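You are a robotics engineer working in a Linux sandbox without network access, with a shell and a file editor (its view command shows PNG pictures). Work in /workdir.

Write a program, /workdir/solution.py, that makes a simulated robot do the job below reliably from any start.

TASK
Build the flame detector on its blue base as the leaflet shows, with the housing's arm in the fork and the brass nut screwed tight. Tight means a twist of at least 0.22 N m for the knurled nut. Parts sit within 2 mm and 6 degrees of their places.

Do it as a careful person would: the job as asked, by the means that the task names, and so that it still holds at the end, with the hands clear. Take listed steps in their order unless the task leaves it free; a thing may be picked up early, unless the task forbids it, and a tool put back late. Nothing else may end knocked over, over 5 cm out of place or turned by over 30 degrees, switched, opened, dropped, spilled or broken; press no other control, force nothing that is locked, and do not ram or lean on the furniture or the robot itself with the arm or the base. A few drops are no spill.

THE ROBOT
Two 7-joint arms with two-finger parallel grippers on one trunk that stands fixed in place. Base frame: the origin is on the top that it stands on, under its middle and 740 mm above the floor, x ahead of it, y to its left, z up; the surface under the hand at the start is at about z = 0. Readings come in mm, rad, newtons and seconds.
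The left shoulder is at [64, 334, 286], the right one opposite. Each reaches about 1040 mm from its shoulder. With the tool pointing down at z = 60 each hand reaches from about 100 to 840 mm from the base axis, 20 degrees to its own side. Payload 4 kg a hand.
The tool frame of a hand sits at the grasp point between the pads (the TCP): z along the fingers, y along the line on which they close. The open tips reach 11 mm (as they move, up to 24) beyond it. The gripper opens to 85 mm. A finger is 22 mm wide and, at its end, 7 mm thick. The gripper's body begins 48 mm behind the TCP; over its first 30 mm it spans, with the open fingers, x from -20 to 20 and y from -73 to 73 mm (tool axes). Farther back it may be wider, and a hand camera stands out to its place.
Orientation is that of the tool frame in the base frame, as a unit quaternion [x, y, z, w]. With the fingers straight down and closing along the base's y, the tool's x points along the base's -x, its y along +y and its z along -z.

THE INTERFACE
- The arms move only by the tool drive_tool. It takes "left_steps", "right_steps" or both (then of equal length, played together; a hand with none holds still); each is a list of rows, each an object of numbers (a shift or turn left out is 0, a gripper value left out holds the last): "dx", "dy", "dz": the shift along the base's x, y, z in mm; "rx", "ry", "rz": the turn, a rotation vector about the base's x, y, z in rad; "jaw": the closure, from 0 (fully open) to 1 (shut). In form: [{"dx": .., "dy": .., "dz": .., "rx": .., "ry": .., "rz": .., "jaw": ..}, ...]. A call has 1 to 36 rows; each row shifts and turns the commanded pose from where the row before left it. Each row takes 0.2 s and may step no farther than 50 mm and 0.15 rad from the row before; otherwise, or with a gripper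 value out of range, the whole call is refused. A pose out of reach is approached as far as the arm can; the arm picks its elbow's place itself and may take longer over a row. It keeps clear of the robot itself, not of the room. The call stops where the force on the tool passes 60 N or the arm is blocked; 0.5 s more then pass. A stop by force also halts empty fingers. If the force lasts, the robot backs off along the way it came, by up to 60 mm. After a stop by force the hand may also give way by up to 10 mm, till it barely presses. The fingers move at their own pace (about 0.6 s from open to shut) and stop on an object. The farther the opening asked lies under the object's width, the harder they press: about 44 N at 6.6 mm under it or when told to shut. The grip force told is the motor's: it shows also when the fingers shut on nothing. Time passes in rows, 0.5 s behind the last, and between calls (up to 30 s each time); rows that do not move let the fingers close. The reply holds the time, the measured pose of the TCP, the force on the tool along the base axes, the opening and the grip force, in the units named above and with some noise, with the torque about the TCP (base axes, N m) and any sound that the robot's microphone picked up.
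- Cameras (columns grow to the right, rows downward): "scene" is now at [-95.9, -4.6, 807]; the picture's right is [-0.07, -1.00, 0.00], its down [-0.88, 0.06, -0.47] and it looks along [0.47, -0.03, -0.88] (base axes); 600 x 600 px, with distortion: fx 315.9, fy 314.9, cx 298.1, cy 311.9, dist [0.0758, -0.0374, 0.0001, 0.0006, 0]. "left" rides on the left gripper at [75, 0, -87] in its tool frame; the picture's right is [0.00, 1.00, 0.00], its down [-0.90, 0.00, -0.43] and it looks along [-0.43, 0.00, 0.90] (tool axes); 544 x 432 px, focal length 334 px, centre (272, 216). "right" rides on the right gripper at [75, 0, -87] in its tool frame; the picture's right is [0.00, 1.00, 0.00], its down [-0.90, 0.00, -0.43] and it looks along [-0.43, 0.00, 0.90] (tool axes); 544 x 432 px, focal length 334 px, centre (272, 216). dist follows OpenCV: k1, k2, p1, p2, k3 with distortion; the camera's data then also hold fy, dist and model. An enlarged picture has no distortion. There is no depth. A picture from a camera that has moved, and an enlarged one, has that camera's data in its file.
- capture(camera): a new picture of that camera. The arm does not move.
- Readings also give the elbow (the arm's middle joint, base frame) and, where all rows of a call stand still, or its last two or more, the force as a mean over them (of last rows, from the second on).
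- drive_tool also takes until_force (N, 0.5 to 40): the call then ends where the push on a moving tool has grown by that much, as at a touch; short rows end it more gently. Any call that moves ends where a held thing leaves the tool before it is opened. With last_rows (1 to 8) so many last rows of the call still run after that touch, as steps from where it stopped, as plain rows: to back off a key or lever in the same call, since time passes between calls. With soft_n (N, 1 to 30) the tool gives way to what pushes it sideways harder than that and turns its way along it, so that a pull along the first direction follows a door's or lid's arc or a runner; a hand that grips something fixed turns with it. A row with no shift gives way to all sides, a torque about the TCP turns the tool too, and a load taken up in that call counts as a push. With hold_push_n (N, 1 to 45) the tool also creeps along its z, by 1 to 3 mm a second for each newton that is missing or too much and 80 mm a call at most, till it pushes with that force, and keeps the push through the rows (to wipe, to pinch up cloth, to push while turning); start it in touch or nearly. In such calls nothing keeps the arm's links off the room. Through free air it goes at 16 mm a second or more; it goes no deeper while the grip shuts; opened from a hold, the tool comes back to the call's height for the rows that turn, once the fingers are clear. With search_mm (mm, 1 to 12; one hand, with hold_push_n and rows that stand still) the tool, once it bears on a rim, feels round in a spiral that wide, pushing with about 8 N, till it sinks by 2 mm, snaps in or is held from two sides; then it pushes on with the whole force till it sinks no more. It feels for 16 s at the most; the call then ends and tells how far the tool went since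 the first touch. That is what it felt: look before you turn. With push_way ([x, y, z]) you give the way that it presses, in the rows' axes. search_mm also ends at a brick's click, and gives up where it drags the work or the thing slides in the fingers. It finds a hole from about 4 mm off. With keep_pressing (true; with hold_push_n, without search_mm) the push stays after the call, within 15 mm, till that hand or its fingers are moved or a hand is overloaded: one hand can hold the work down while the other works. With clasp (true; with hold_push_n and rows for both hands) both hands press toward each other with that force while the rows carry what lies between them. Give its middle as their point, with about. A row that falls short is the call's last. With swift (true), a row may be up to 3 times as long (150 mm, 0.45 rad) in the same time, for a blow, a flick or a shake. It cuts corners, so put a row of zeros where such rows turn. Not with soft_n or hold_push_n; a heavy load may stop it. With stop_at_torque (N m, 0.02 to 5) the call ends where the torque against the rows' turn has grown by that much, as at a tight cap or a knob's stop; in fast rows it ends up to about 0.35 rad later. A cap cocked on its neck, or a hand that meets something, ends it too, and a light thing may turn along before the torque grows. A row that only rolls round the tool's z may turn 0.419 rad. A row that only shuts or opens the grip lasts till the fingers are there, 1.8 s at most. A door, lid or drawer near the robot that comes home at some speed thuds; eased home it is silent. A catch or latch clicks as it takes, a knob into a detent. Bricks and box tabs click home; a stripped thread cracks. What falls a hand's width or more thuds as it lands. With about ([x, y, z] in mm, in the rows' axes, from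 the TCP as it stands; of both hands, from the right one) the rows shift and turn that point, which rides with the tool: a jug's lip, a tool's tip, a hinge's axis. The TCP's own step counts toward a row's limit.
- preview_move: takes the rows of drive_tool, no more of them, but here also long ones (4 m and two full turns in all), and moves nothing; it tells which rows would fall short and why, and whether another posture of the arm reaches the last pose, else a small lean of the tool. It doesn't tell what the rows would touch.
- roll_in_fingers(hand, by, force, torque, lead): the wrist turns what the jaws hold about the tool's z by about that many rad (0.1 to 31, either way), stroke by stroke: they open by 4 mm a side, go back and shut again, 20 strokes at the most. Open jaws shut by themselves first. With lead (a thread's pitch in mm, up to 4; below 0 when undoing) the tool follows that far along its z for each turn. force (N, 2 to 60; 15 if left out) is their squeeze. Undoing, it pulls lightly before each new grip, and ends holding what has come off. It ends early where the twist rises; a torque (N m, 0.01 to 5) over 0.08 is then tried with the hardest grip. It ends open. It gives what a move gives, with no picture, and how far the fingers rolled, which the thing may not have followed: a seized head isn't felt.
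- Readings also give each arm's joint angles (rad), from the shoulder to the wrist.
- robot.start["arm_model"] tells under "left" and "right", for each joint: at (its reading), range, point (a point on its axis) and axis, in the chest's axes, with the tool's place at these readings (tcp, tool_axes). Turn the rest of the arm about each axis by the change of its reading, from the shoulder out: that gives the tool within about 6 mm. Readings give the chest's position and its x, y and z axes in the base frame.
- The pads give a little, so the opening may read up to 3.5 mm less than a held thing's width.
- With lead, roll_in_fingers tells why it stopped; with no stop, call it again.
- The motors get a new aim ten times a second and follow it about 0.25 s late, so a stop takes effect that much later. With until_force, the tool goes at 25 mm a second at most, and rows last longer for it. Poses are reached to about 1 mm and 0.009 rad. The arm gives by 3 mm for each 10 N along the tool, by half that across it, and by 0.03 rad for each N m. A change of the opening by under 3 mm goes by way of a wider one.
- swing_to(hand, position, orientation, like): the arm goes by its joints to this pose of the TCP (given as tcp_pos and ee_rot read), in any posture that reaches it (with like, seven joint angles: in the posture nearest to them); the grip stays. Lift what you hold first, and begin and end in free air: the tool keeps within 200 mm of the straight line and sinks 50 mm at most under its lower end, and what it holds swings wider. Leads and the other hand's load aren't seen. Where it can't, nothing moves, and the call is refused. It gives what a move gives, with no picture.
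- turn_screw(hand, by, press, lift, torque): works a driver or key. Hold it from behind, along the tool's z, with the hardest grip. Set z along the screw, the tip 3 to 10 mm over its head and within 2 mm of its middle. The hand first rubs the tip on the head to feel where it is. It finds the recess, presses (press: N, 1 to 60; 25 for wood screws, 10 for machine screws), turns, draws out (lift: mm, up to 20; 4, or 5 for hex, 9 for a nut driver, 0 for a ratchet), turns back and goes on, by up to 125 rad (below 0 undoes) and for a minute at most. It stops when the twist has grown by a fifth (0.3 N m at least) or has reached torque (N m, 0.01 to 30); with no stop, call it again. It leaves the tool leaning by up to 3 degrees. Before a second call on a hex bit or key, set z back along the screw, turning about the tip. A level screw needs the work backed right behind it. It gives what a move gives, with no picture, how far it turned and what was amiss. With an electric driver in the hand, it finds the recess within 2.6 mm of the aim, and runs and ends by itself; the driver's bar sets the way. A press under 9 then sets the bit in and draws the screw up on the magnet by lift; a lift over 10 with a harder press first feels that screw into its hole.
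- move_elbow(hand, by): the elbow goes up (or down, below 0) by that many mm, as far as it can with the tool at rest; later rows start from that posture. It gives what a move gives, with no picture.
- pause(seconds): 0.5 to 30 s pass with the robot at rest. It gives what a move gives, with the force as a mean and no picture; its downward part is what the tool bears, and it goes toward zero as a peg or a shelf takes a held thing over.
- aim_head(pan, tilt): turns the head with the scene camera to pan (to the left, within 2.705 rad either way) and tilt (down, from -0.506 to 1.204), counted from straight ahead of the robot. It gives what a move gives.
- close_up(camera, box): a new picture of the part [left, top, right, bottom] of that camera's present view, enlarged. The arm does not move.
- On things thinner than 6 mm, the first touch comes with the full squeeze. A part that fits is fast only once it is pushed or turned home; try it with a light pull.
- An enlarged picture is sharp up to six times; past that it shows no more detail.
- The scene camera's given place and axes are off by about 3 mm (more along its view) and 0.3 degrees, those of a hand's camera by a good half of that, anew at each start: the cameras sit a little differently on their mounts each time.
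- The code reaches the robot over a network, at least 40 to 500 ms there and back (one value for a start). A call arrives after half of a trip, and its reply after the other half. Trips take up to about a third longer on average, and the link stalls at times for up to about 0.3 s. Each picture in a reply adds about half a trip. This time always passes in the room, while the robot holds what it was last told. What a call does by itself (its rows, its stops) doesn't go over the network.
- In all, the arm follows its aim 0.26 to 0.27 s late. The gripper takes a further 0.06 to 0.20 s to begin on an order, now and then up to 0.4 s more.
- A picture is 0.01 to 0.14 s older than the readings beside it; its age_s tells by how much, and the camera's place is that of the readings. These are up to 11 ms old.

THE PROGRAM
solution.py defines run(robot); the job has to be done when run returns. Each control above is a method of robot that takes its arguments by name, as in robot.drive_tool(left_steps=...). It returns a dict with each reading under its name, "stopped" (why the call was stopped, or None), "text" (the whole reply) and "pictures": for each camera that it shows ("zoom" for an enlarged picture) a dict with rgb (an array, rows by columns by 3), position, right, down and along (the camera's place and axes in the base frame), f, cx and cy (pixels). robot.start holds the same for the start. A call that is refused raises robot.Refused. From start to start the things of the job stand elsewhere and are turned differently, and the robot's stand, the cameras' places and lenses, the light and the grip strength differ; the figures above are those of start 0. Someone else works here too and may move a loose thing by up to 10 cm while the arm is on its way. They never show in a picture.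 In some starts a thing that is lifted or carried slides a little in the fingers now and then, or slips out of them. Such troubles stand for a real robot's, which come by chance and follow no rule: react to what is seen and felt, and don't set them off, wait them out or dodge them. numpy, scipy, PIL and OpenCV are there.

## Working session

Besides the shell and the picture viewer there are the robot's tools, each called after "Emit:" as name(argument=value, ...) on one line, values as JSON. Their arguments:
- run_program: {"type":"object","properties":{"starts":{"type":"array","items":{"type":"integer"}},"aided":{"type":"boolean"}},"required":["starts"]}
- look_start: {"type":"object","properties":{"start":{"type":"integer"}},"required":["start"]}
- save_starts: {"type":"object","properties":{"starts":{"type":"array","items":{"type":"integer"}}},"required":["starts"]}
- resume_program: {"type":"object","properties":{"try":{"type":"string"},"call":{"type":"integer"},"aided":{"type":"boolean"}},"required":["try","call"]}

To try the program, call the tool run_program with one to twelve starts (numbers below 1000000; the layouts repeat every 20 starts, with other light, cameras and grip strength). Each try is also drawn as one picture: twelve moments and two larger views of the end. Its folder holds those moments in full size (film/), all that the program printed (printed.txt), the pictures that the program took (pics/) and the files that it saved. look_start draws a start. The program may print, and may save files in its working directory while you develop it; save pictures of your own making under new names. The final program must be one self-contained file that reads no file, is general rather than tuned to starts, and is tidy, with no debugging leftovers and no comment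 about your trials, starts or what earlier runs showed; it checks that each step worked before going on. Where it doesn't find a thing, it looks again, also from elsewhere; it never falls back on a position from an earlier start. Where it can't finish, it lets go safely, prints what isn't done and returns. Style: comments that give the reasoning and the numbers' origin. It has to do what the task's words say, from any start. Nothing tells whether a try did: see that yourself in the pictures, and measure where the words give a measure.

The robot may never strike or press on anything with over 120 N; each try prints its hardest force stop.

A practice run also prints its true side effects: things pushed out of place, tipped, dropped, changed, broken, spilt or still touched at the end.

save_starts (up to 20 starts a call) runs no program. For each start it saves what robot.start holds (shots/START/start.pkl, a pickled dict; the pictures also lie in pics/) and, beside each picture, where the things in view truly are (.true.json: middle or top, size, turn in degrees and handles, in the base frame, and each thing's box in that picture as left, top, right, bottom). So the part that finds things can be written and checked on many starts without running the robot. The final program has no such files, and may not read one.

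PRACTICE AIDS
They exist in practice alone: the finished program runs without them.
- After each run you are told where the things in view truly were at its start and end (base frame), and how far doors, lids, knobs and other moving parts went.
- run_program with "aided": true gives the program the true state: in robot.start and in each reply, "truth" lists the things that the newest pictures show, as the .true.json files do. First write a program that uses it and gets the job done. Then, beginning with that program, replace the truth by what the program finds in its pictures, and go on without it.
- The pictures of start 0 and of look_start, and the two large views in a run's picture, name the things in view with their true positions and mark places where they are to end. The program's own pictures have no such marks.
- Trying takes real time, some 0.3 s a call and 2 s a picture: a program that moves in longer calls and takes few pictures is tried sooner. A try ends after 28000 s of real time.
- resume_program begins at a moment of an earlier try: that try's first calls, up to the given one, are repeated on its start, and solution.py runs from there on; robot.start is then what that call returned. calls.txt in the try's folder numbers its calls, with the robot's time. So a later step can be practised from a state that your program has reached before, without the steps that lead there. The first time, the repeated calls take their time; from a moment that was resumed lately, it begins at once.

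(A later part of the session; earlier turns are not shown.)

```bash
cd /workdir && cat src/p4_vision.py
```

```text
# ---------------------------------------------------------------- pictures

class View:
    """A picture with its pinhole camera; slack (mm) is how far the camera may be from where it is thought."""

    def __init__(self, rgb, camera, f, centre, slack):
        self.rgb, self.camera, self.f, self.centre, self.slack = rgb, camera, f, np.asarray(centre, float), slack
        self.size = np.array(rgb.shape[1::-1])

    @property
    def eye(self):
        return self.camera[:3, 3]

    def project(self, P):
        q = apply(inv(self.camera), P)
        return self.centre + self.f * q[..., :2] / q[..., 2:]

    def cast(self, pixel, z):
        """The point at height z that the pixel shows."""
        way = self.camera[:3, :3] @ np.r_[(pixel - self.centre) / self.f, 1]
        return self.eye + way * (z - self.eye[2]) / way[2]

    def scale(self, point):
        """Pixels per mm at the point."""
        return self.f / apply(inv(self.camera), point)[2]

    def shows(self, pixels):
        return ((pixels > 3) & (pixels < self.size - 3)).all(-1)

    def colours(self, P):
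        u, v = np.clip(self.project(P), 0, self.size - 1).astype(int).T
        return self.rgb[v, u].astype(float)

    def brass(self, P):
        """The share of the points that look like brass, which is half as red again as it is blue."""
        red, _, blue = self.colours(P).T
        return np.mean(red > 1.5 * blue + 5)

    def reduced(self, factor):
        if factor > .9:
            return self
        small = cv2.resize(self.rgb, None, fx=factor, fy=factor, interpolation=cv2.INTER_AREA)
        return View(small, self.camera, self.f * factor, self.centre * factor, self.slack)

    def cropped(self, point, half):
        """The square that reaches half (mm) to each side of the point."""
        low, high = (np.clip(self.project(point) + k * half * self.scale(point), 0, self.size).astype(int) for k in (-1, 1))
        return View(self.rgb[low[1]:high[1], low[0]:high[0]], self.camera, self.f, self.centre - low, self.slack)

    def trace(self, P, D):
        """Pixels of the edge points P, and the normals there of edges that run along D."""
        pixels = self.project(P)
        return pixels, unit(self.project(P + .05 * D) - pixels)[:, ::-1] * (1, -1)

    @cached_property
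    def gradient(self):
        """Gradients of the log picture (alike in bright and dim light), and the size that grain gives them."""
        level = cv2.GaussianBlur(np.log(self.rgb.astype(np.float32) + 25), (0, 0), 1.)
        gx, gy = (cv2.Sobel(level, cv2.CV_32F, a, 1 - a, ksize=3) / 8 for a in (1, 0))
        return gx, gy, max(.006, 2.5 * float(np.median(np.sqrt((gx[::3, ::3] ** 2 + gy[::3, ::3] ** 2).mean(2)))))

    def crossings(self, pixels, normals, reach):
        """The four clearest edges that cross each normal within reach: offsets and strengths (0 to 1)."""
        gx, gy, grain = self.gradient
        steps = np.arange(-np.ceil(reach) - 1, np.ceil(reach) + 2)
        tangents = normals[:, ::-1] * (-1, 1)
        probes = [(pixels[:, None] + normals[:, None] * steps[:, None] + tangents[:, None] * slide - .5).astype(np.float32)
                  for slide in (-1.5, 0, 1.5)]
        X, Y = (sum(cv2.remap(g, at, None, cv2.INTER_LINEAR) for at in probes) / 3 for g in (gx, gy))
        across, along = (np.sqrt(((X * v[:, :1, None] + Y * v[:, 1:, None]) ** 2).mean(2)) for v in (normals, tangents))
        a, b, c = across[:, :-2], across[:, 1:-1], across[:, 2:]
        clean = np.maximum(b - 1.5 * along[:, 1:-1], 0)  # an edge that runs another way does not count
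        strength = np.where((b > a) & (b >= c), clean ** 2 / (clean ** 2 + grain ** 2), 0)
        offset = steps[1:-1] + np.clip(.5 * (a - c) / np.minimum(a - 2 * b + c, -1e-9), -.5, .5)
        best = np.argsort(-strength, 1)[:, :4]
        return np.take_along_axis(offset, best, 1), np.take_along_axis(strength, best, 1)

    @cached_property
    def crests(self):
        """Thin edges: their strength (0 to 1) and the direction across them, for each pixel."""
        gx, gy, grain = self.gradient
        xx, yy, xy = (gx * gx).mean(2), (gy * gy).mean(2), (gx * gy).mean(2)
        power, direction = xx + yy, .5 * np.arctan2(2 * xy, xx - yy)
        v, u = np.indices(power.shape, np.float32)
        ahead, behind = (cv2.remap(power, u + k * np.cos(direction), v + k * np.sin(direction), cv2.INTER_LINEAR)
                         for k in (1, -1))
        return ((power >= ahead) & (power > behind)) * power ** 2 / (power ** 2 + (1.6 * grain) ** 4), direction

    @cached_property
    def field(self):
        """For 8 directions: how much nearer each pixel is to such an edge than the pixels round it."""
        strength, direction = self.crests
        maps = []
        for way in around(16)[:8]:
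            near = cv2.dilate(strength * np.maximum(np.cos(2 * (direction - np.float32(way))), 0) ** 2, np.ones((3, 3)))
            near = cv2.GaussianBlur(near, (0, 0), 1.)
            maps.append(near - .7 * cv2.blur(near, (15, 15)))
        return np.array(maps, np.float32)

    def search(self, guesses, radius, stride=2, level=True):
        """Slides each (pose, middle, edge points, directions) by up to radius mm: (score, pose), best first.

        They keep their height, or if not level their distance from the camera.
        """
        found, windows, r = [], None, 0
        for T, middle, P, D in guesses:
            centre = apply(T, middle)
            if windows is None:
                r = int(radius * self.scale(centre) / stride + 1) * stride
                windows = self.windows(r)[..., ::stride, ::stride]
            pixels, normals = self.trace(apply(T, P), D @ T[:3, :3].T)
            way = np.round(np.arctan2(normals[:, 1], normals[:, 0]) * 8 / np.pi).astype(int) % 8
            u, v = np.clip(pixels + r + 1, 0, self.size + 2 * r + 1).astype(int).T
            sums = windows[way, v, u].sum(0) - .12 * len(P)  # a point with no edge near counts against
            best = np.unravel_index(sums.argmax(), sums.shape)
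            by = np.array(best[::-1]) * stride - r
            moved = (self.cast(self.project(centre) + by, centre[2]) - centre if level else
                     self.camera[:3, :2] @ by / self.scale(centre))
            found.append((float(sums[best]), shift(*moved) @ T))
        return sorted(found, key=lambda f: -f[0])

    def windows(self, r):
        kept = self.__dict__.setdefault('padded', {})
        if r not in kept:
            kept[r] = np.pad(self.field, ((0, 0), (2 * r + 1,) * 2, (2 * r + 1,) * 2))
        return sliding_window_view(kept[r], (2 * r + 1,) * 2, (1, 2))


def view_of(picture, fix=np.eye(4), slack=.3):
    return View(picture['rgb'], camera_pose(picture) @ fix, picture['f'], (picture['cx'], picture['cy']), slack)


def plan_view(wide, tiles, px=2., xs=(-60, 860), ys=(-680, 680)):
    """Joins the head camera's pictures into one, as a camera at its place would take it looking straight down."""
    eye = np.array(wide['position'], float)
    camera = pose([[0, -1, 0], [-1, 0, 0], [0, 0, -1]], eye)
    size = int((ys[1] - ys[0]) * px), int((xs[1] - xs[0]) * px)
    ground = np.array([[0, -1 / px, xs[1] - .5 / px], [-1 / px, 0, ys[1] - .5 / px], [0, 0, 1]])  # pixel to x, y
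    rays = np.stack([*np.indices(size[::-1])[::-1, 2::5, 2::5], np.ones((size[1] // 5, size[0] // 5))], -1).reshape(-1, 3)
    lens = np.array([[wide['f'], 0, wide['cx'] - .5], [0, wide.get('fy', wide['f']), wide['cy'] - .5], [0, 0, 1]])
    source = cv2.projectPoints(rays @ (inv(camera_pose(wide))[:3, [0, 1, 3]] @ ground).T, np.zeros(3), np.zeros(3), lens,
                               np.array(wide.get('dist', np.zeros(5)), float))[0].astype(np.float32)
    rgb = cv2.remap(wide['rgb'], cv2.resize(source.reshape(size[1] // 5, -1, 2), size), None, cv2.INTER_CUBIC,
                    borderMode=cv2.BORDER_REPLICATE)
    blurry = rgb.copy()
    for tile in tiles:
        lens = np.array([[tile['f'], 0, tile['cx'] - .5], [0, tile['f'], tile['cy'] - .5], [0, 0, 1]])
        warp = lens @ inv(camera_pose(tile))[:3, [0, 1, 3]] @ ground
        flags = cv2.INTER_LINEAR | cv2.WARP_INVERSE_MAP
        sharp = cv2.warpPerspective(tile['rgb'], warp, size, flags=flags)
        inside = cv2.warpPerspective(np.full(tile['rgb'].shape[:2], 255, np.uint8), warp, size, flags=flags) == 255
        gain = np.median(blurry[inside][::50] / (sharp[inside][::50] + .01), 0)  # each tile has its own exposure
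        rgb[inside] = np.clip(sharp[inside] * gain, 0, 255)
    return View(rgb, camera, px * eye[2], ((ys[1] - eye[1]) * px, (xs[1] - eye[0]) * px), 3.)


# ---------------------------------------------------------------- matching models to pictures

FREE = (4, 4, 4, .15, .15, .15)  # how far a pose may be off: mm along and rad about x, y and z
LEVEL = (4, 4, .3, 1e-3, 1e-3, .15)  # for a thing that stands on a known surface

# Shares of its edges that a rightly placed model shows: usually, at least, and at least against a busy background.
SURE, SEEN, FAINT = .66, .5, .42


class Match:
    """A part at a pose, the share of its edges that the pictures show there, and the weight of that evidence."""

    def __init__(self, part, T, share=0., score=-99.):
        self.part, self.pose, self.share, self.score = part, T, share, score
        self.views = []  # the hand camera's views of it

    @property
    def middle(self):
        return apply(self.pose, self.part.middle)


def edge_gap(part):
    return float(np.clip(part.reach / 22, .8, 3))


def thinned(points, cell):
    """Indices of one point in each cell, so that edges that lie behind each other count once."""
    return np.unique(np.floor(points / cell) @ (1, 1e4), return_index=True)[1]


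def rate(part, T, view, screens=(), blur=0., fresh=False):
    """Compares the part at T with the view. Edges earn what they match beyond chance, which clutter raises.

    With fresh, edges that the screens would show without the part are left out: the housing's mouth looks like a ring.
    """
    P, D = outline(placed(part.solids, T), view.eye, edge_gap(part), screens)
    pixels, normals = view.trace(P, D)
    scale = view.scale(apply(T, part.middle))
    kept = thinned(pixels, .8 * edge_gap(part) * scale)
    if fresh and len(kept):
        kept = kept[cKDTree(view.project(outline(screens, view.eye, .6)[0])).query(pixels[kept])[0] > 1 + .4 * scale]
    inside = kept[view.shows(pixels[kept])]
    if len(inside) < 12:
        return Match(part, T)
    sigma = .6 + (.1 + blur) * scale
    offset, strength = view.crossings(pixels[inside], normals[inside], 5 * sigma)
    hit, left, right = ((strength * np.exp(-.5 * (offset / sigma - k) ** 2)).max(1) for k in (0, -3.5, 3.5))
    due = max(len(hit), (.35 if part is BASE else .8) * len(kept))  # only the base may reach well out of the picture
    return Match(part, T, hit.sum() / due, (hit - .35 * (left + right) - .2).sum() * edge_gap(part))


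def fit(part, T, views, spread=FREE, screens=(), axes=np.eye(3), start=1.2, prior=None, mount=None):
    """Moves the part from T till its edges lie on those of the views; start is how far off they may be (mm).

    The pose is held near prior (else T) by spread, taken along axes. Each point is shared softly among the
    edges near it, ever more narrowly. If mount (a spread) is given, the views come from one camera whose
    pose on its mount is fitted too, and the views are corrected by that.
    """
    prior = T if prior is None else prior
    pivot = pose(axes, apply(prior, part.middle))
    offset = inv(pivot) @ T @ inv(prior) @ pivot
    x = np.r_[offset[:3, 3], rotvec(offset), np.zeros(6 + 2 * len(views))]
    cameras, scales = [v.camera for v in views], [v.scale(pivot[:3, 3]) for v in views]
    slack = [v.slack * s if len(views) > 1 else 1e-3 for v, s in zip(views, scales)]
    # Neighbouring points share their errors, so about ten of them count as one reading.
    stiffness = 10 / np.r_[spread, mount or [1e-6] * 6, np.repeat(slack, 2)] ** 2
    for blur in start * np.array([1, .6, .35, .2, .1, 0]):
        rows = []
        for i, (view, scale) in enumerate(zip(views, scales)):
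            P, D = outline(placed(part.solids, T), view.eye, edge_gap(part), screens)
            pixels, normals = view.trace(P, D)
            pixels += x[12 + 2 * i:14 + 2 * i]
            inside = view.shows(pixels)
            if scale < 0 or not inside.any():
                continue
            P, pixels, normals = P[inside], pixels[inside], normals[inside]
            q = apply(inv(view.camera), P)
            push = np.c_[normals, -(normals * q[:, :2]).sum(1) / q[:, 2]] * view.f / q[:, 2:]  # px per mm, camera axes
            local = push @ view.camera[:3, :3].T @ axes
            J = np.zeros((len(P), len(x)))
            J[:, :3], J[:, 3:6] = local, np.cross((P - apply(T, part.middle)) @ axes, local)
            J[:, 6:9], J[:, 9:12] = -push, -np.cross(q, push)
            J[:, 12 + 2 * i:14 + 2 * i] = normals
            sigma = .6 + (.04 + blur) * scale
            rows.append((J / sigma, *(a / b for a, b in zip(view.crossings(pixels, normals, 3 * sigma + 1), (sigma, 1)))))
        if not rows:
            break
        J, offsets, strengths = (np.vstack(a) for a in zip(*rows))
        step = np.zeros(len(x))
        for _ in range(8):
            weights = strengths * np.exp(-.5 * (offsets - (J @ step)[:, None]) ** 2)
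            weights /= weights.sum(1, keepdims=True) + .15  # the rest is the chance that no edge shows
            step = np.linalg.solve(J.T @ (J * weights.sum(1, keepdims=True)) + np.diag(stiffness),
                                   J.T @ (weights * offsets).sum(1) - stiffness * x)
        x += step
        T = pivot @ nudge(x[:6]) @ inv(pivot) @ prior
        for view, camera in zip(views, cameras) if mount else ():
            view.camera = camera @ nudge(x[6:12])
    last = views[-1]
    last.centre += x[-2:]
    match = rate(part, T, last, screens)
    last.centre -= x[-2:]
    return match


def refit(part, T, views, spread=FREE, screens=(), axes=np.eye(3), leaps=(1.5, 1.5, 1.5, .07, .07, .07)):
    """Like fit, but if the match is not sure it also starts from poses that are a leap away from T."""
    best = fit(part, T, views, spread, screens, axes, 1.)
    pivot = pose(axes, apply(T, part.middle))
    for leap in np.vstack([np.zeros(6), np.diag(leaps), -np.diag(leaps)])[np.r_[True, np.tile(leaps, 2) > 0]]:
        if best.share > SURE:
            break
        other = fit(part, pivot @ nudge(leap) @ inv(pivot) @ T, views, spread, screens, axes, .5, T)
        best = max(best, other, key=lambda m: m.score)
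    return best


@lru_cache(None)
def sketch(part, degrees):
    """The coarse model's edges, seen from that far off its axis."""
    R = turn((0, np.radians(degrees), 0))
    P, D = outline(placed(part.coarse, np.eye(4)), part.middle + 400 * R[:, 2], 1.5)
    kept = thinned(P @ R[:, :2], 1.3)
    return P[kept], D[kept]


def convincing(match):
    """Whether a match found by searching is real. One that is mostly hidden can have a high share by chance."""
    return match.share > SEEN and match.score > .25 * len(sketch(match.part, 30)[0])


def real(match, view, screens):
    """Whether the match rests on enough edges of its own (the small jet scores 25), not on those of things round it."""
    return match.share > SEEN and match.score > 17 and rate(match.part, match.pose, view, screens, fresh=True).share > SEEN


def attitudes(tilts):
    """Directions about 10 degrees apart, at these tilts (degrees) from upright."""
    return [np.array([np.sin(t) * np.cos(a), np.sin(t) * np.sin(a), np.cos(t)])
            for t in np.radians(tilts) for a in around(int(36 * abs(np.sin(t))) + 1)]


STANDING = attitudes([0])
ANYHOW = attitudes([0, 12, 24, 36, 48, 77, 90, 103, 166, 180])  # upright, leaning on an edge, lying, upside down


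def resting(part, axis, point, floor, eye):
    """A guess for View.search: the part with that axis, resting at height floor on the line of sight to point."""
    sight = unit(eye - point)
    x = unit(sight - (sight @ axis) * axis + 1e-9)
    R = np.c_[x, np.cross(axis, x), axis]
    P, D = sketch(part, 5 * round(np.degrees(angle(axis, sight)) / 5))
    height = floor - ((part.plain.skin - part.middle) @ R[2]).min()
    middle = point + sight * (height - point[2]) / sight[2]
    return pose(R, middle - R @ part.middle), part.middle, P, D


def spun(part, T, view, screens=()):
    """T turned about the part's axis to where its details match best."""
    if not part.folds:
        return T
    count = int(min(72, 5 * part.reach / part.folds))
    return max((rate(part, T @ spin(a / part.folds), view, screens, .7) for a in around(count)), key=lambda m: m.score).pose


def with_arm(match, view, screens):
    """The housing's body matches at any spin, so the arm alone must give that; with no arm in sight it is no match."""
    if match.part is not HOUSING:
        return match
    screens = [*screens, *placed(HOUSING.coarse, match.pose)]
    turned = [T for a in around(180) if view.brass(apply(T := match.pose @ spin(a), ARM_TIP)) > .3]
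    likely = sorted(turned, key=lambda T: -rate(ARM, T, view, screens, .7).score)[:4]
    arm = max((fit(ARM, T, [view], (1, 1, 1, .02, .02, .1), screens, T[:3, :3], .8) for T in likely),
              key=lambda m: m.score, default=Match(ARM, match.pose))
    if arm.share < FAINT or arm.score < 8:  # that takes about 12 mm of both its outlines
        return Match(HOUSING, match.pose)
    return fit(HOUSING, match.pose @ spin(heading((inv(match.pose) @ arm.pose)[:3, 0])), [view], (.3, .3, .3, .01, .01, .01),
               screens[:-1], match.pose[:3, :3], .3)


def with_face(match, view, screens):
    """The nut's outline is alike both ways up, so one of its faces must give that; edge on it is no match."""
    if match.part is not NUT:
        return match
    if abs(unit(view.eye - match.middle) @ match.pose[:3, 2]) < .25:
        return Match(NUT, match.pose)
    return max(match, fit(NUT, match.pose @ NUT.over, [view], FREE, screens, start=.6), key=lambda m: m.score)


def recognise(part, view, small, point, radius, floor, axes=ANYHOW, screens=(), tries=3):
    """The best match of the part within radius of point; small is the view at about 2 pixels per mm."""
    if part is RING:  # alike at both ends
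        axes = [a for a in axes if a[2] > -.01]
    found = small.search([resting(part, a, point, floor, view.eye) for a in axes], radius)
    picked = [next(T for _, T in found if abs(T[2, 2] - axes[0][2]) < 1e-6)]  # the first attitude is the likeliest
    for _, T in found[:40]:
        if len(picked) < tries and all(angle(T[:3, 2], other[:3, 2]) > .15 or
                                       np.linalg.norm(apply(T, part.middle) - apply(other, part.middle)) > 3
                                       for other in picked):
            picked.append(T)
    best = Match(part, picked[0])
    for i, T in enumerate(picked):
        if (view.brass(apply(T, part.plain.skin)) > .3) != (part is NUT):  # only the nut is mostly brass
            continue
        match = fit(part.plain, T, [view], FREE, screens, start=.8)
        if part.plain is not part and match.share > .33:
            match = fit(part, spun(part, match.pose, view, screens), [view], FREE, screens, start=.6)
        if match.part is part and match.score > best.score + (2 if i else 0):
            best = match
        if best.share > SURE:
            break
    return best


def rest_level(match, views, screens):
    """If the part stands upright on the mat, a board or the plate, that fixes its height."""
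    T = match.pose
    if match.part is RING and T[2, 2] < 0:
        T = match.pose = T @ RING.over
    floor = min((0, BOARD_TOP, PLATE_TOP), key=lambda z: abs(z - T[2, 3]) + 2 * (z == PLATE_TOP))
    if tilt(T) > .07 or abs(T[2, 3] - floor) > 4:
        return match
    middle = views[-1].cast(views[-1].project(match.middle), floor + match.part.middle[2])
    upright = pose(swing(T[:3, 2], UP) @ T[:3, :3], middle - match.part.middle)
    level = fit(match.part, upright, views, LEVEL, screens, start=.5)
    return level if level.share > match.share - .07 else match


def spot_near(part, T, view, screens, radius, spread):
    """A part of the detector that stands within radius of T."""
    P, D = outline(placed(part.solids, T), view.eye, edge_gap(part), screens)
    P, D, coarse = apply(inv(T), P), D @ T[:3, :3], part is BASE
    if len(P) < 12:
        return Match(part, T)
    small = view.reduced((1 if coarse else 2.5) / view.scale(apply(T, part.middle)))
    turns = np.linspace(-.1, .1, 9) if coarse else (0,)
    found = small.search([(T @ spin(a), P.mean(0), P, D) for a in turns], radius, 1)[0][1]
    return max((fit(part, S, [view], spread, screens, start=2.5 if coarse else 1) for S in (T, found)), key=lambda m: m.score)


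def spot_in_bore(rim, view, screens):
    """A ring that has fallen into the housing lies any way, but with its middle on the axis under rim."""
    guesses = [pose(swing(UP, axis), rim - depth * UP) @ shift(*-RING.middle)
               for axis in attitudes(range(0, 91, 15)) for depth in (-3, 1, 5, 9, 13)]
    likely = sorted(guesses, key=lambda T: -rate(RING, T, view, screens, .9).score)[:6]
    return max((fit(RING, T, [view], (1.5, 1.5, 3, .15, .15, .15), screens) for T in likely), key=lambda m: m.score)


def spot_held(part, T, view, tool, fingers):
    """The part near T in the fingers. They centre it along the tool's y, but it may slide or pivot between them."""
    axes, spread = tool[:3, :3], (1.5, .6, 1, .015, .08, .08)
    best = refit(part, T, [view], spread, fingers, axes, (1.5, .8, 2, 0, .07, .07 * bool(part.folds)))
    if best.share < SURE - .06:
        pivot, guesses = pose(axes, apply(T, part.middle)), []
        for pitch, slid in itertools.product(np.radians(np.arange(-63, 64, 7)), (-6, 0, 6, 12)):
            S = pivot @ pose(turn((0, pitch, 0)), (0, 0, slid)) @ inv(pivot) @ T
            P, D = outline(placed(part.coarse, S), view.eye, 1.5, fingers)
            guesses.append((S, part.middle, apply(inv(S), P), D @ S[:3, :3]))
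        for _, S in view.reduced(2 / view.scale(pivot[:3, 3])).search(guesses, 13, level=False)[:5]:
            S = spun(part, fit(part.plain, S, [view], (4, 1, 4, .04, .15, .1), fingers, axes, .8).pose, view, fingers)
            other = fit(part, S, [view], (3, 1, 3, .04, .1, .1), fingers, axes, .6)
            best = other if other.score > 1.1 * best.score + 2 else best
    return best
```

```bash
cd /workdir && cat src/p5_survey.py; awk 'length>120{print FILENAME": "FNR": "length}' src/p*.py
```

```text
# ---------------------------------------------------------------- the survey of the table

TABLE = (-20, 620, -520, 520)  # the stretch in x and y that is searched for parts
PLATE_TINT = np.array([.70, .66, .89])  # red, green and blue of the base's plate, as shares of the mat's


def head_pictures(robot):
    """The head camera's view of the table, and twelve parts of it enlarged about six times."""
    robot.aim_head(pan=0, tilt=1.15)
    wide = robot.capture(camera='scene')['pictures']['scene']
    lens = np.array([[wide['f'], 0, wide['cx']], [0, wide.get('fy', wide['f']), wide['cy']], [0, 0, 1]])
    tiles = []
    for x, y in itertools.product((90, 290, 490), (-375, -125, 125, 375)):
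        corners = apply(inv(camera_pose(wide)), [(x + a, y + b, 0) for a in (-105, 105) for b in (-130, 130)])
        pixels = cv2.projectPoints(corners, np.zeros(3), np.zeros(3), lens,
                                   np.array(wide.get('dist', np.zeros(5)), float))[0][:, 0]
        box = np.clip(np.r_[pixels.min(0), pixels.max(0)], 0, np.tile(wide['rgb'].shape[1::-1], 2))
        tiles.append(robot.close_up(camera='scene', box=box.tolist())['pictures']['zoom'])
    return wide, tiles


def palest(view, points, poses):
    return max(poses, key=lambda T: view.colours(apply(T, points)).min(1).mean())


def spot_large(part, views, guesses, tries, allowed=lambda T: True):
    """The best match of a large thing that stands on the table, near one of the guesses (as for View.search)."""
    coarse, fine = views
    matches, tried = [Match(part, np.eye(4))], []
    for _, T in coarse.search(guesses, 52, stride=1):
        if allowed(T) and all(np.linalg.norm(T[:2, 3] - S[:2, 3]) > 20 or abs(T[:3, 0] @ S[:3, 0]) < .98 for S in tried):
            tried.append(T)
            if part is LEAFLET:  # its panels look alike, but only the right place is pale all over
                T = palest(coarse, part.skin, [T @ shift(82 * k) for k in range(-4, 5)])
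            if part is BASE:  # its plate looks alike both ways round, but for the white label
                T = palest(coarse, LABEL.skin(5), [T, T @ spin(np.pi)])
            matches.append(fit(part, T, [fine], (8, 8, .1, 1e-4, 1e-4, .1), start=2.5))
        if len(tried) == tries:
            break
    return max(matches, key=lambda m: m.score)


def peaks(image, apart, least):
    """The pixels that are highest within apart of themselves, the highest first."""
    v, u = np.nonzero((image == cv2.dilate(image, np.ones((2 * apart + 1,) * 2))) & (image > least))
    return (np.c_[u, v] + .5)[np.argsort(-image[v, u])]


def spot_base(views):
    """The base: its edges are looked for round the patches that are most like its plate in colour."""
    coarse = views[0]
    mat = np.median(coarse.colours([(x, y, 0) for x in range(100, 600, 10) for y in range(-400, 400, 10)]), 0)
    off = np.log((coarse.rgb + 1.) / (mat * PLATE_TINT))  # measured against the mat, so the light's colour drops out
    likeness = np.exp(-.5 * (off.std(2) / .05) ** 2 - .5 * (off.mean(2) / .3) ** 2)  # shadows change the mean alone
    best = Match(BASE, np.eye(4))
    for pixel in peaks(cv2.GaussianBlur(likeness, (0, 0), 14), 15, 0)[:10]:
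        guesses = []
        for yaw in around(72):
            T = shift(*coarse.cast(pixel, PLATE_TOP)[:2]) @ spin(yaw)
            guesses.append((T, BASE.middle, *outline(placed(BASE.solids, np.eye(4)), apply(inv(T), coarse.eye), 6)))
        best = max(best, spot_large(BASE, views, guesses, 4), key=lambda m: m.score)
        if best.share > FAINT:
            break
    return best


def spot_fixtures(plan):
    """The base, and the leaflet, boxes and boards; these last face the robot, give or take 25 degrees."""
    views = plan.reduced(1 / 6), plan.reduced(.5)
    middle = np.array([(x, y, 10) for x in np.linspace(-60, 60, 7) for y in np.linspace(-45, 45, 6)])

    def anywhere(part):
        P, D = outline(placed(part.coarse, np.eye(4)), np.array([0, -100, 2e3]), 6)
        return [(shift(x, y) @ spin(yaw), P.mean(0), P, D) for x in range(100, 701, 100) for y in range(-500, 501, 100)
                for yaw in np.radians(np.arange(-115, -64, 5))]

    def on_free_mat(T):  # and not green like the mat, or behind the leaflet
        red, green, blue = np.median(views[0].colours(apply(T, middle)), 0)
        return (green < .56 * (red + blue) and apply(inv(found[0].pose), T[:3, 3])[1] < -30 and
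                all(np.linalg.norm(T[:2, 3] - m.pose[:2, 3]) > 110 for m in [base, *found[1:]]))

    base = spot_base(views)
    found = [spot_large(part, views, anywhere(part), 3) for part in (LEAFLET, *BOXES)]
    for _ in range(2):
        found.append(spot_large(BOARD, views, anywhere(BOARD), 4, on_free_mat))
    max(found[-2:], key=lambda b: rate(SOCKETS, b.pose, plan.cropped(b.middle, 130), blur=.8).score).part = SOCKET_BOARD
    return base, [m for m in found if m.share > .22]


def floor_at(point, fixtures):
    """The height of what lies under the point."""
    for thing in fixtures:
        if thing.part in (BOARD, SOCKET_BOARD, BASE):
            low, high = thing.part.solids[thing.part is BASE].box
            if (np.abs(apply(inv(thing.pose), point)[:2]) < high[:2]).all():
                return thing.pose[2, 3] + high[2]
    return 0.


def spot_blobs(plan, fixtures):
    """Places with edges that run all ways and that the fixtures do not explain, the clearest first."""
    view = plan.reduced(.5)
    strength, direction = view.crests
    x0, x1, y0, y1 = TABLE
    free = cv2.fillPoly(np.zeros(strength.shape, np.uint8),
                        [view.project([(x0, y0, 0), (x1, y0, 0), (x1, y1, 0), (x0, y1, 0)]).astype(np.int32)], 1)
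    solids = placed(TRUNK, np.eye(4)) + [s for thing in fixtures for s in placed(thing.part.solids, thing.pose)]
    for solid, T in solids:
        hull = cv2.convexHull(view.project(apply(T, solid.skin(25))).astype(np.int32))
        cv2.polylines(free, [hull], True, 0, 4)
        if not 7 < np.ptp(solid.box[:, 2]) < 13 or isinstance(solid, Round):  # only plates may carry parts
            cv2.fillConvexPoly(free, hull, 0)
    for pixel in view.project(outline(solids, view.eye, 2)[0]).astype(int):
        cv2.circle(free, pixel.tolist(), 2, 0, -1)
    ways = [cv2.GaussianBlur(strength * free * np.maximum(np.cos(2 * (direction - np.float32(way))), 0), (0, 0), 7)
            for way in around(8)[:4]]
    return [view.cast(pixel, 12) for pixel in peaks(np.min(ways, 0) + .3 * np.sort(ways, 0)[1], 10, .006)[:24]]


def spot_parts(plan, fixtures, parts):
    """Clear and doubtful matches of these parts, the best first. Where two overlap, the worse is doubtful."""
    matches, screens = [], placed(TRUNK, np.eye(4))
    for point in spot_blobs(plan, fixtures):
        view, floor = plan.cropped(point, 95), floor_at(point, fixtures)
        for axes in STANDING, ANYHOW:
            if not any(m.share > .58 and covers(m, plan, [point]) for m in matches):
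                matches += [recognise(part, view, view, point, 12 + part.reach / 3, floor, axes, screens, 3)
                            for part in parts]
    clear, doubtful = [], []
    for match in sorted((m for m in matches if m.score > 10), key=lambda m: -m.score * m.share):
        skin = apply(match.pose, match.part.plain.skin[::7])
        (doubtful if match.share < .45 or any(covers(other, plan, skin) for other in clear) else clear).append(match)
    return clear, doubtful


def covers(match, view, points):
    """Whether the match's outline in the view holds a good share of the points."""
    hull = cv2.convexHull(view.project(apply(match.pose, match.part.skin)).astype(np.float32))
    return np.mean([cv2.pointPolygonTest(hull, p.tolist(), True) > -4 for p in view.project(points)]) > .45
src/p2_models.py: 27: 121
src/p2_models.py: 30: 134
src/p2_models.py: 35: 125
src/p2_models.py: 53: 122
src/p2_models.py: 60: 122
src/p2_models.py: 91: 122
src/p3_hand.py: 150: 121
src/p4_vision.py: 49: 124
src/p4_vision.py: 69: 123
src/p4_vision.py: 141: 122
src/p4_vision.py: 143: 121
src/p4_vision.py: 243: 122
src/p4_vision.py: 292: 123
src/p4_vision.py: 321: 124
src/p4_vision.py: 335: 125
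src/p4_vision.py: 396: 126
src/p5_survey.py: 33: 121
src/p6_plan.py: 90: 128
src/p6_plan.py: 120: 123
src/p6_plan.py: 125: 122
src/p6_plan.py: 167: 127
src/p7_job.py: 68: 122
src/p7_job.py: 94: 122
src/p7_job.py: 164: 124
src/p7_job.py: 328: 129
src/p7_job.py: 341: 126
src/p7_job.py: 344: 130
src/p7_job.py: 346: 121
src/p7_job.py: 360: 122
src/p7_job.py: 399: 123
src/p7_job.py: 403: 121
src/p7_job.py: 462: 123
src/p7_job.py: 487: 121
src/p7_job.py: 489: 121
```

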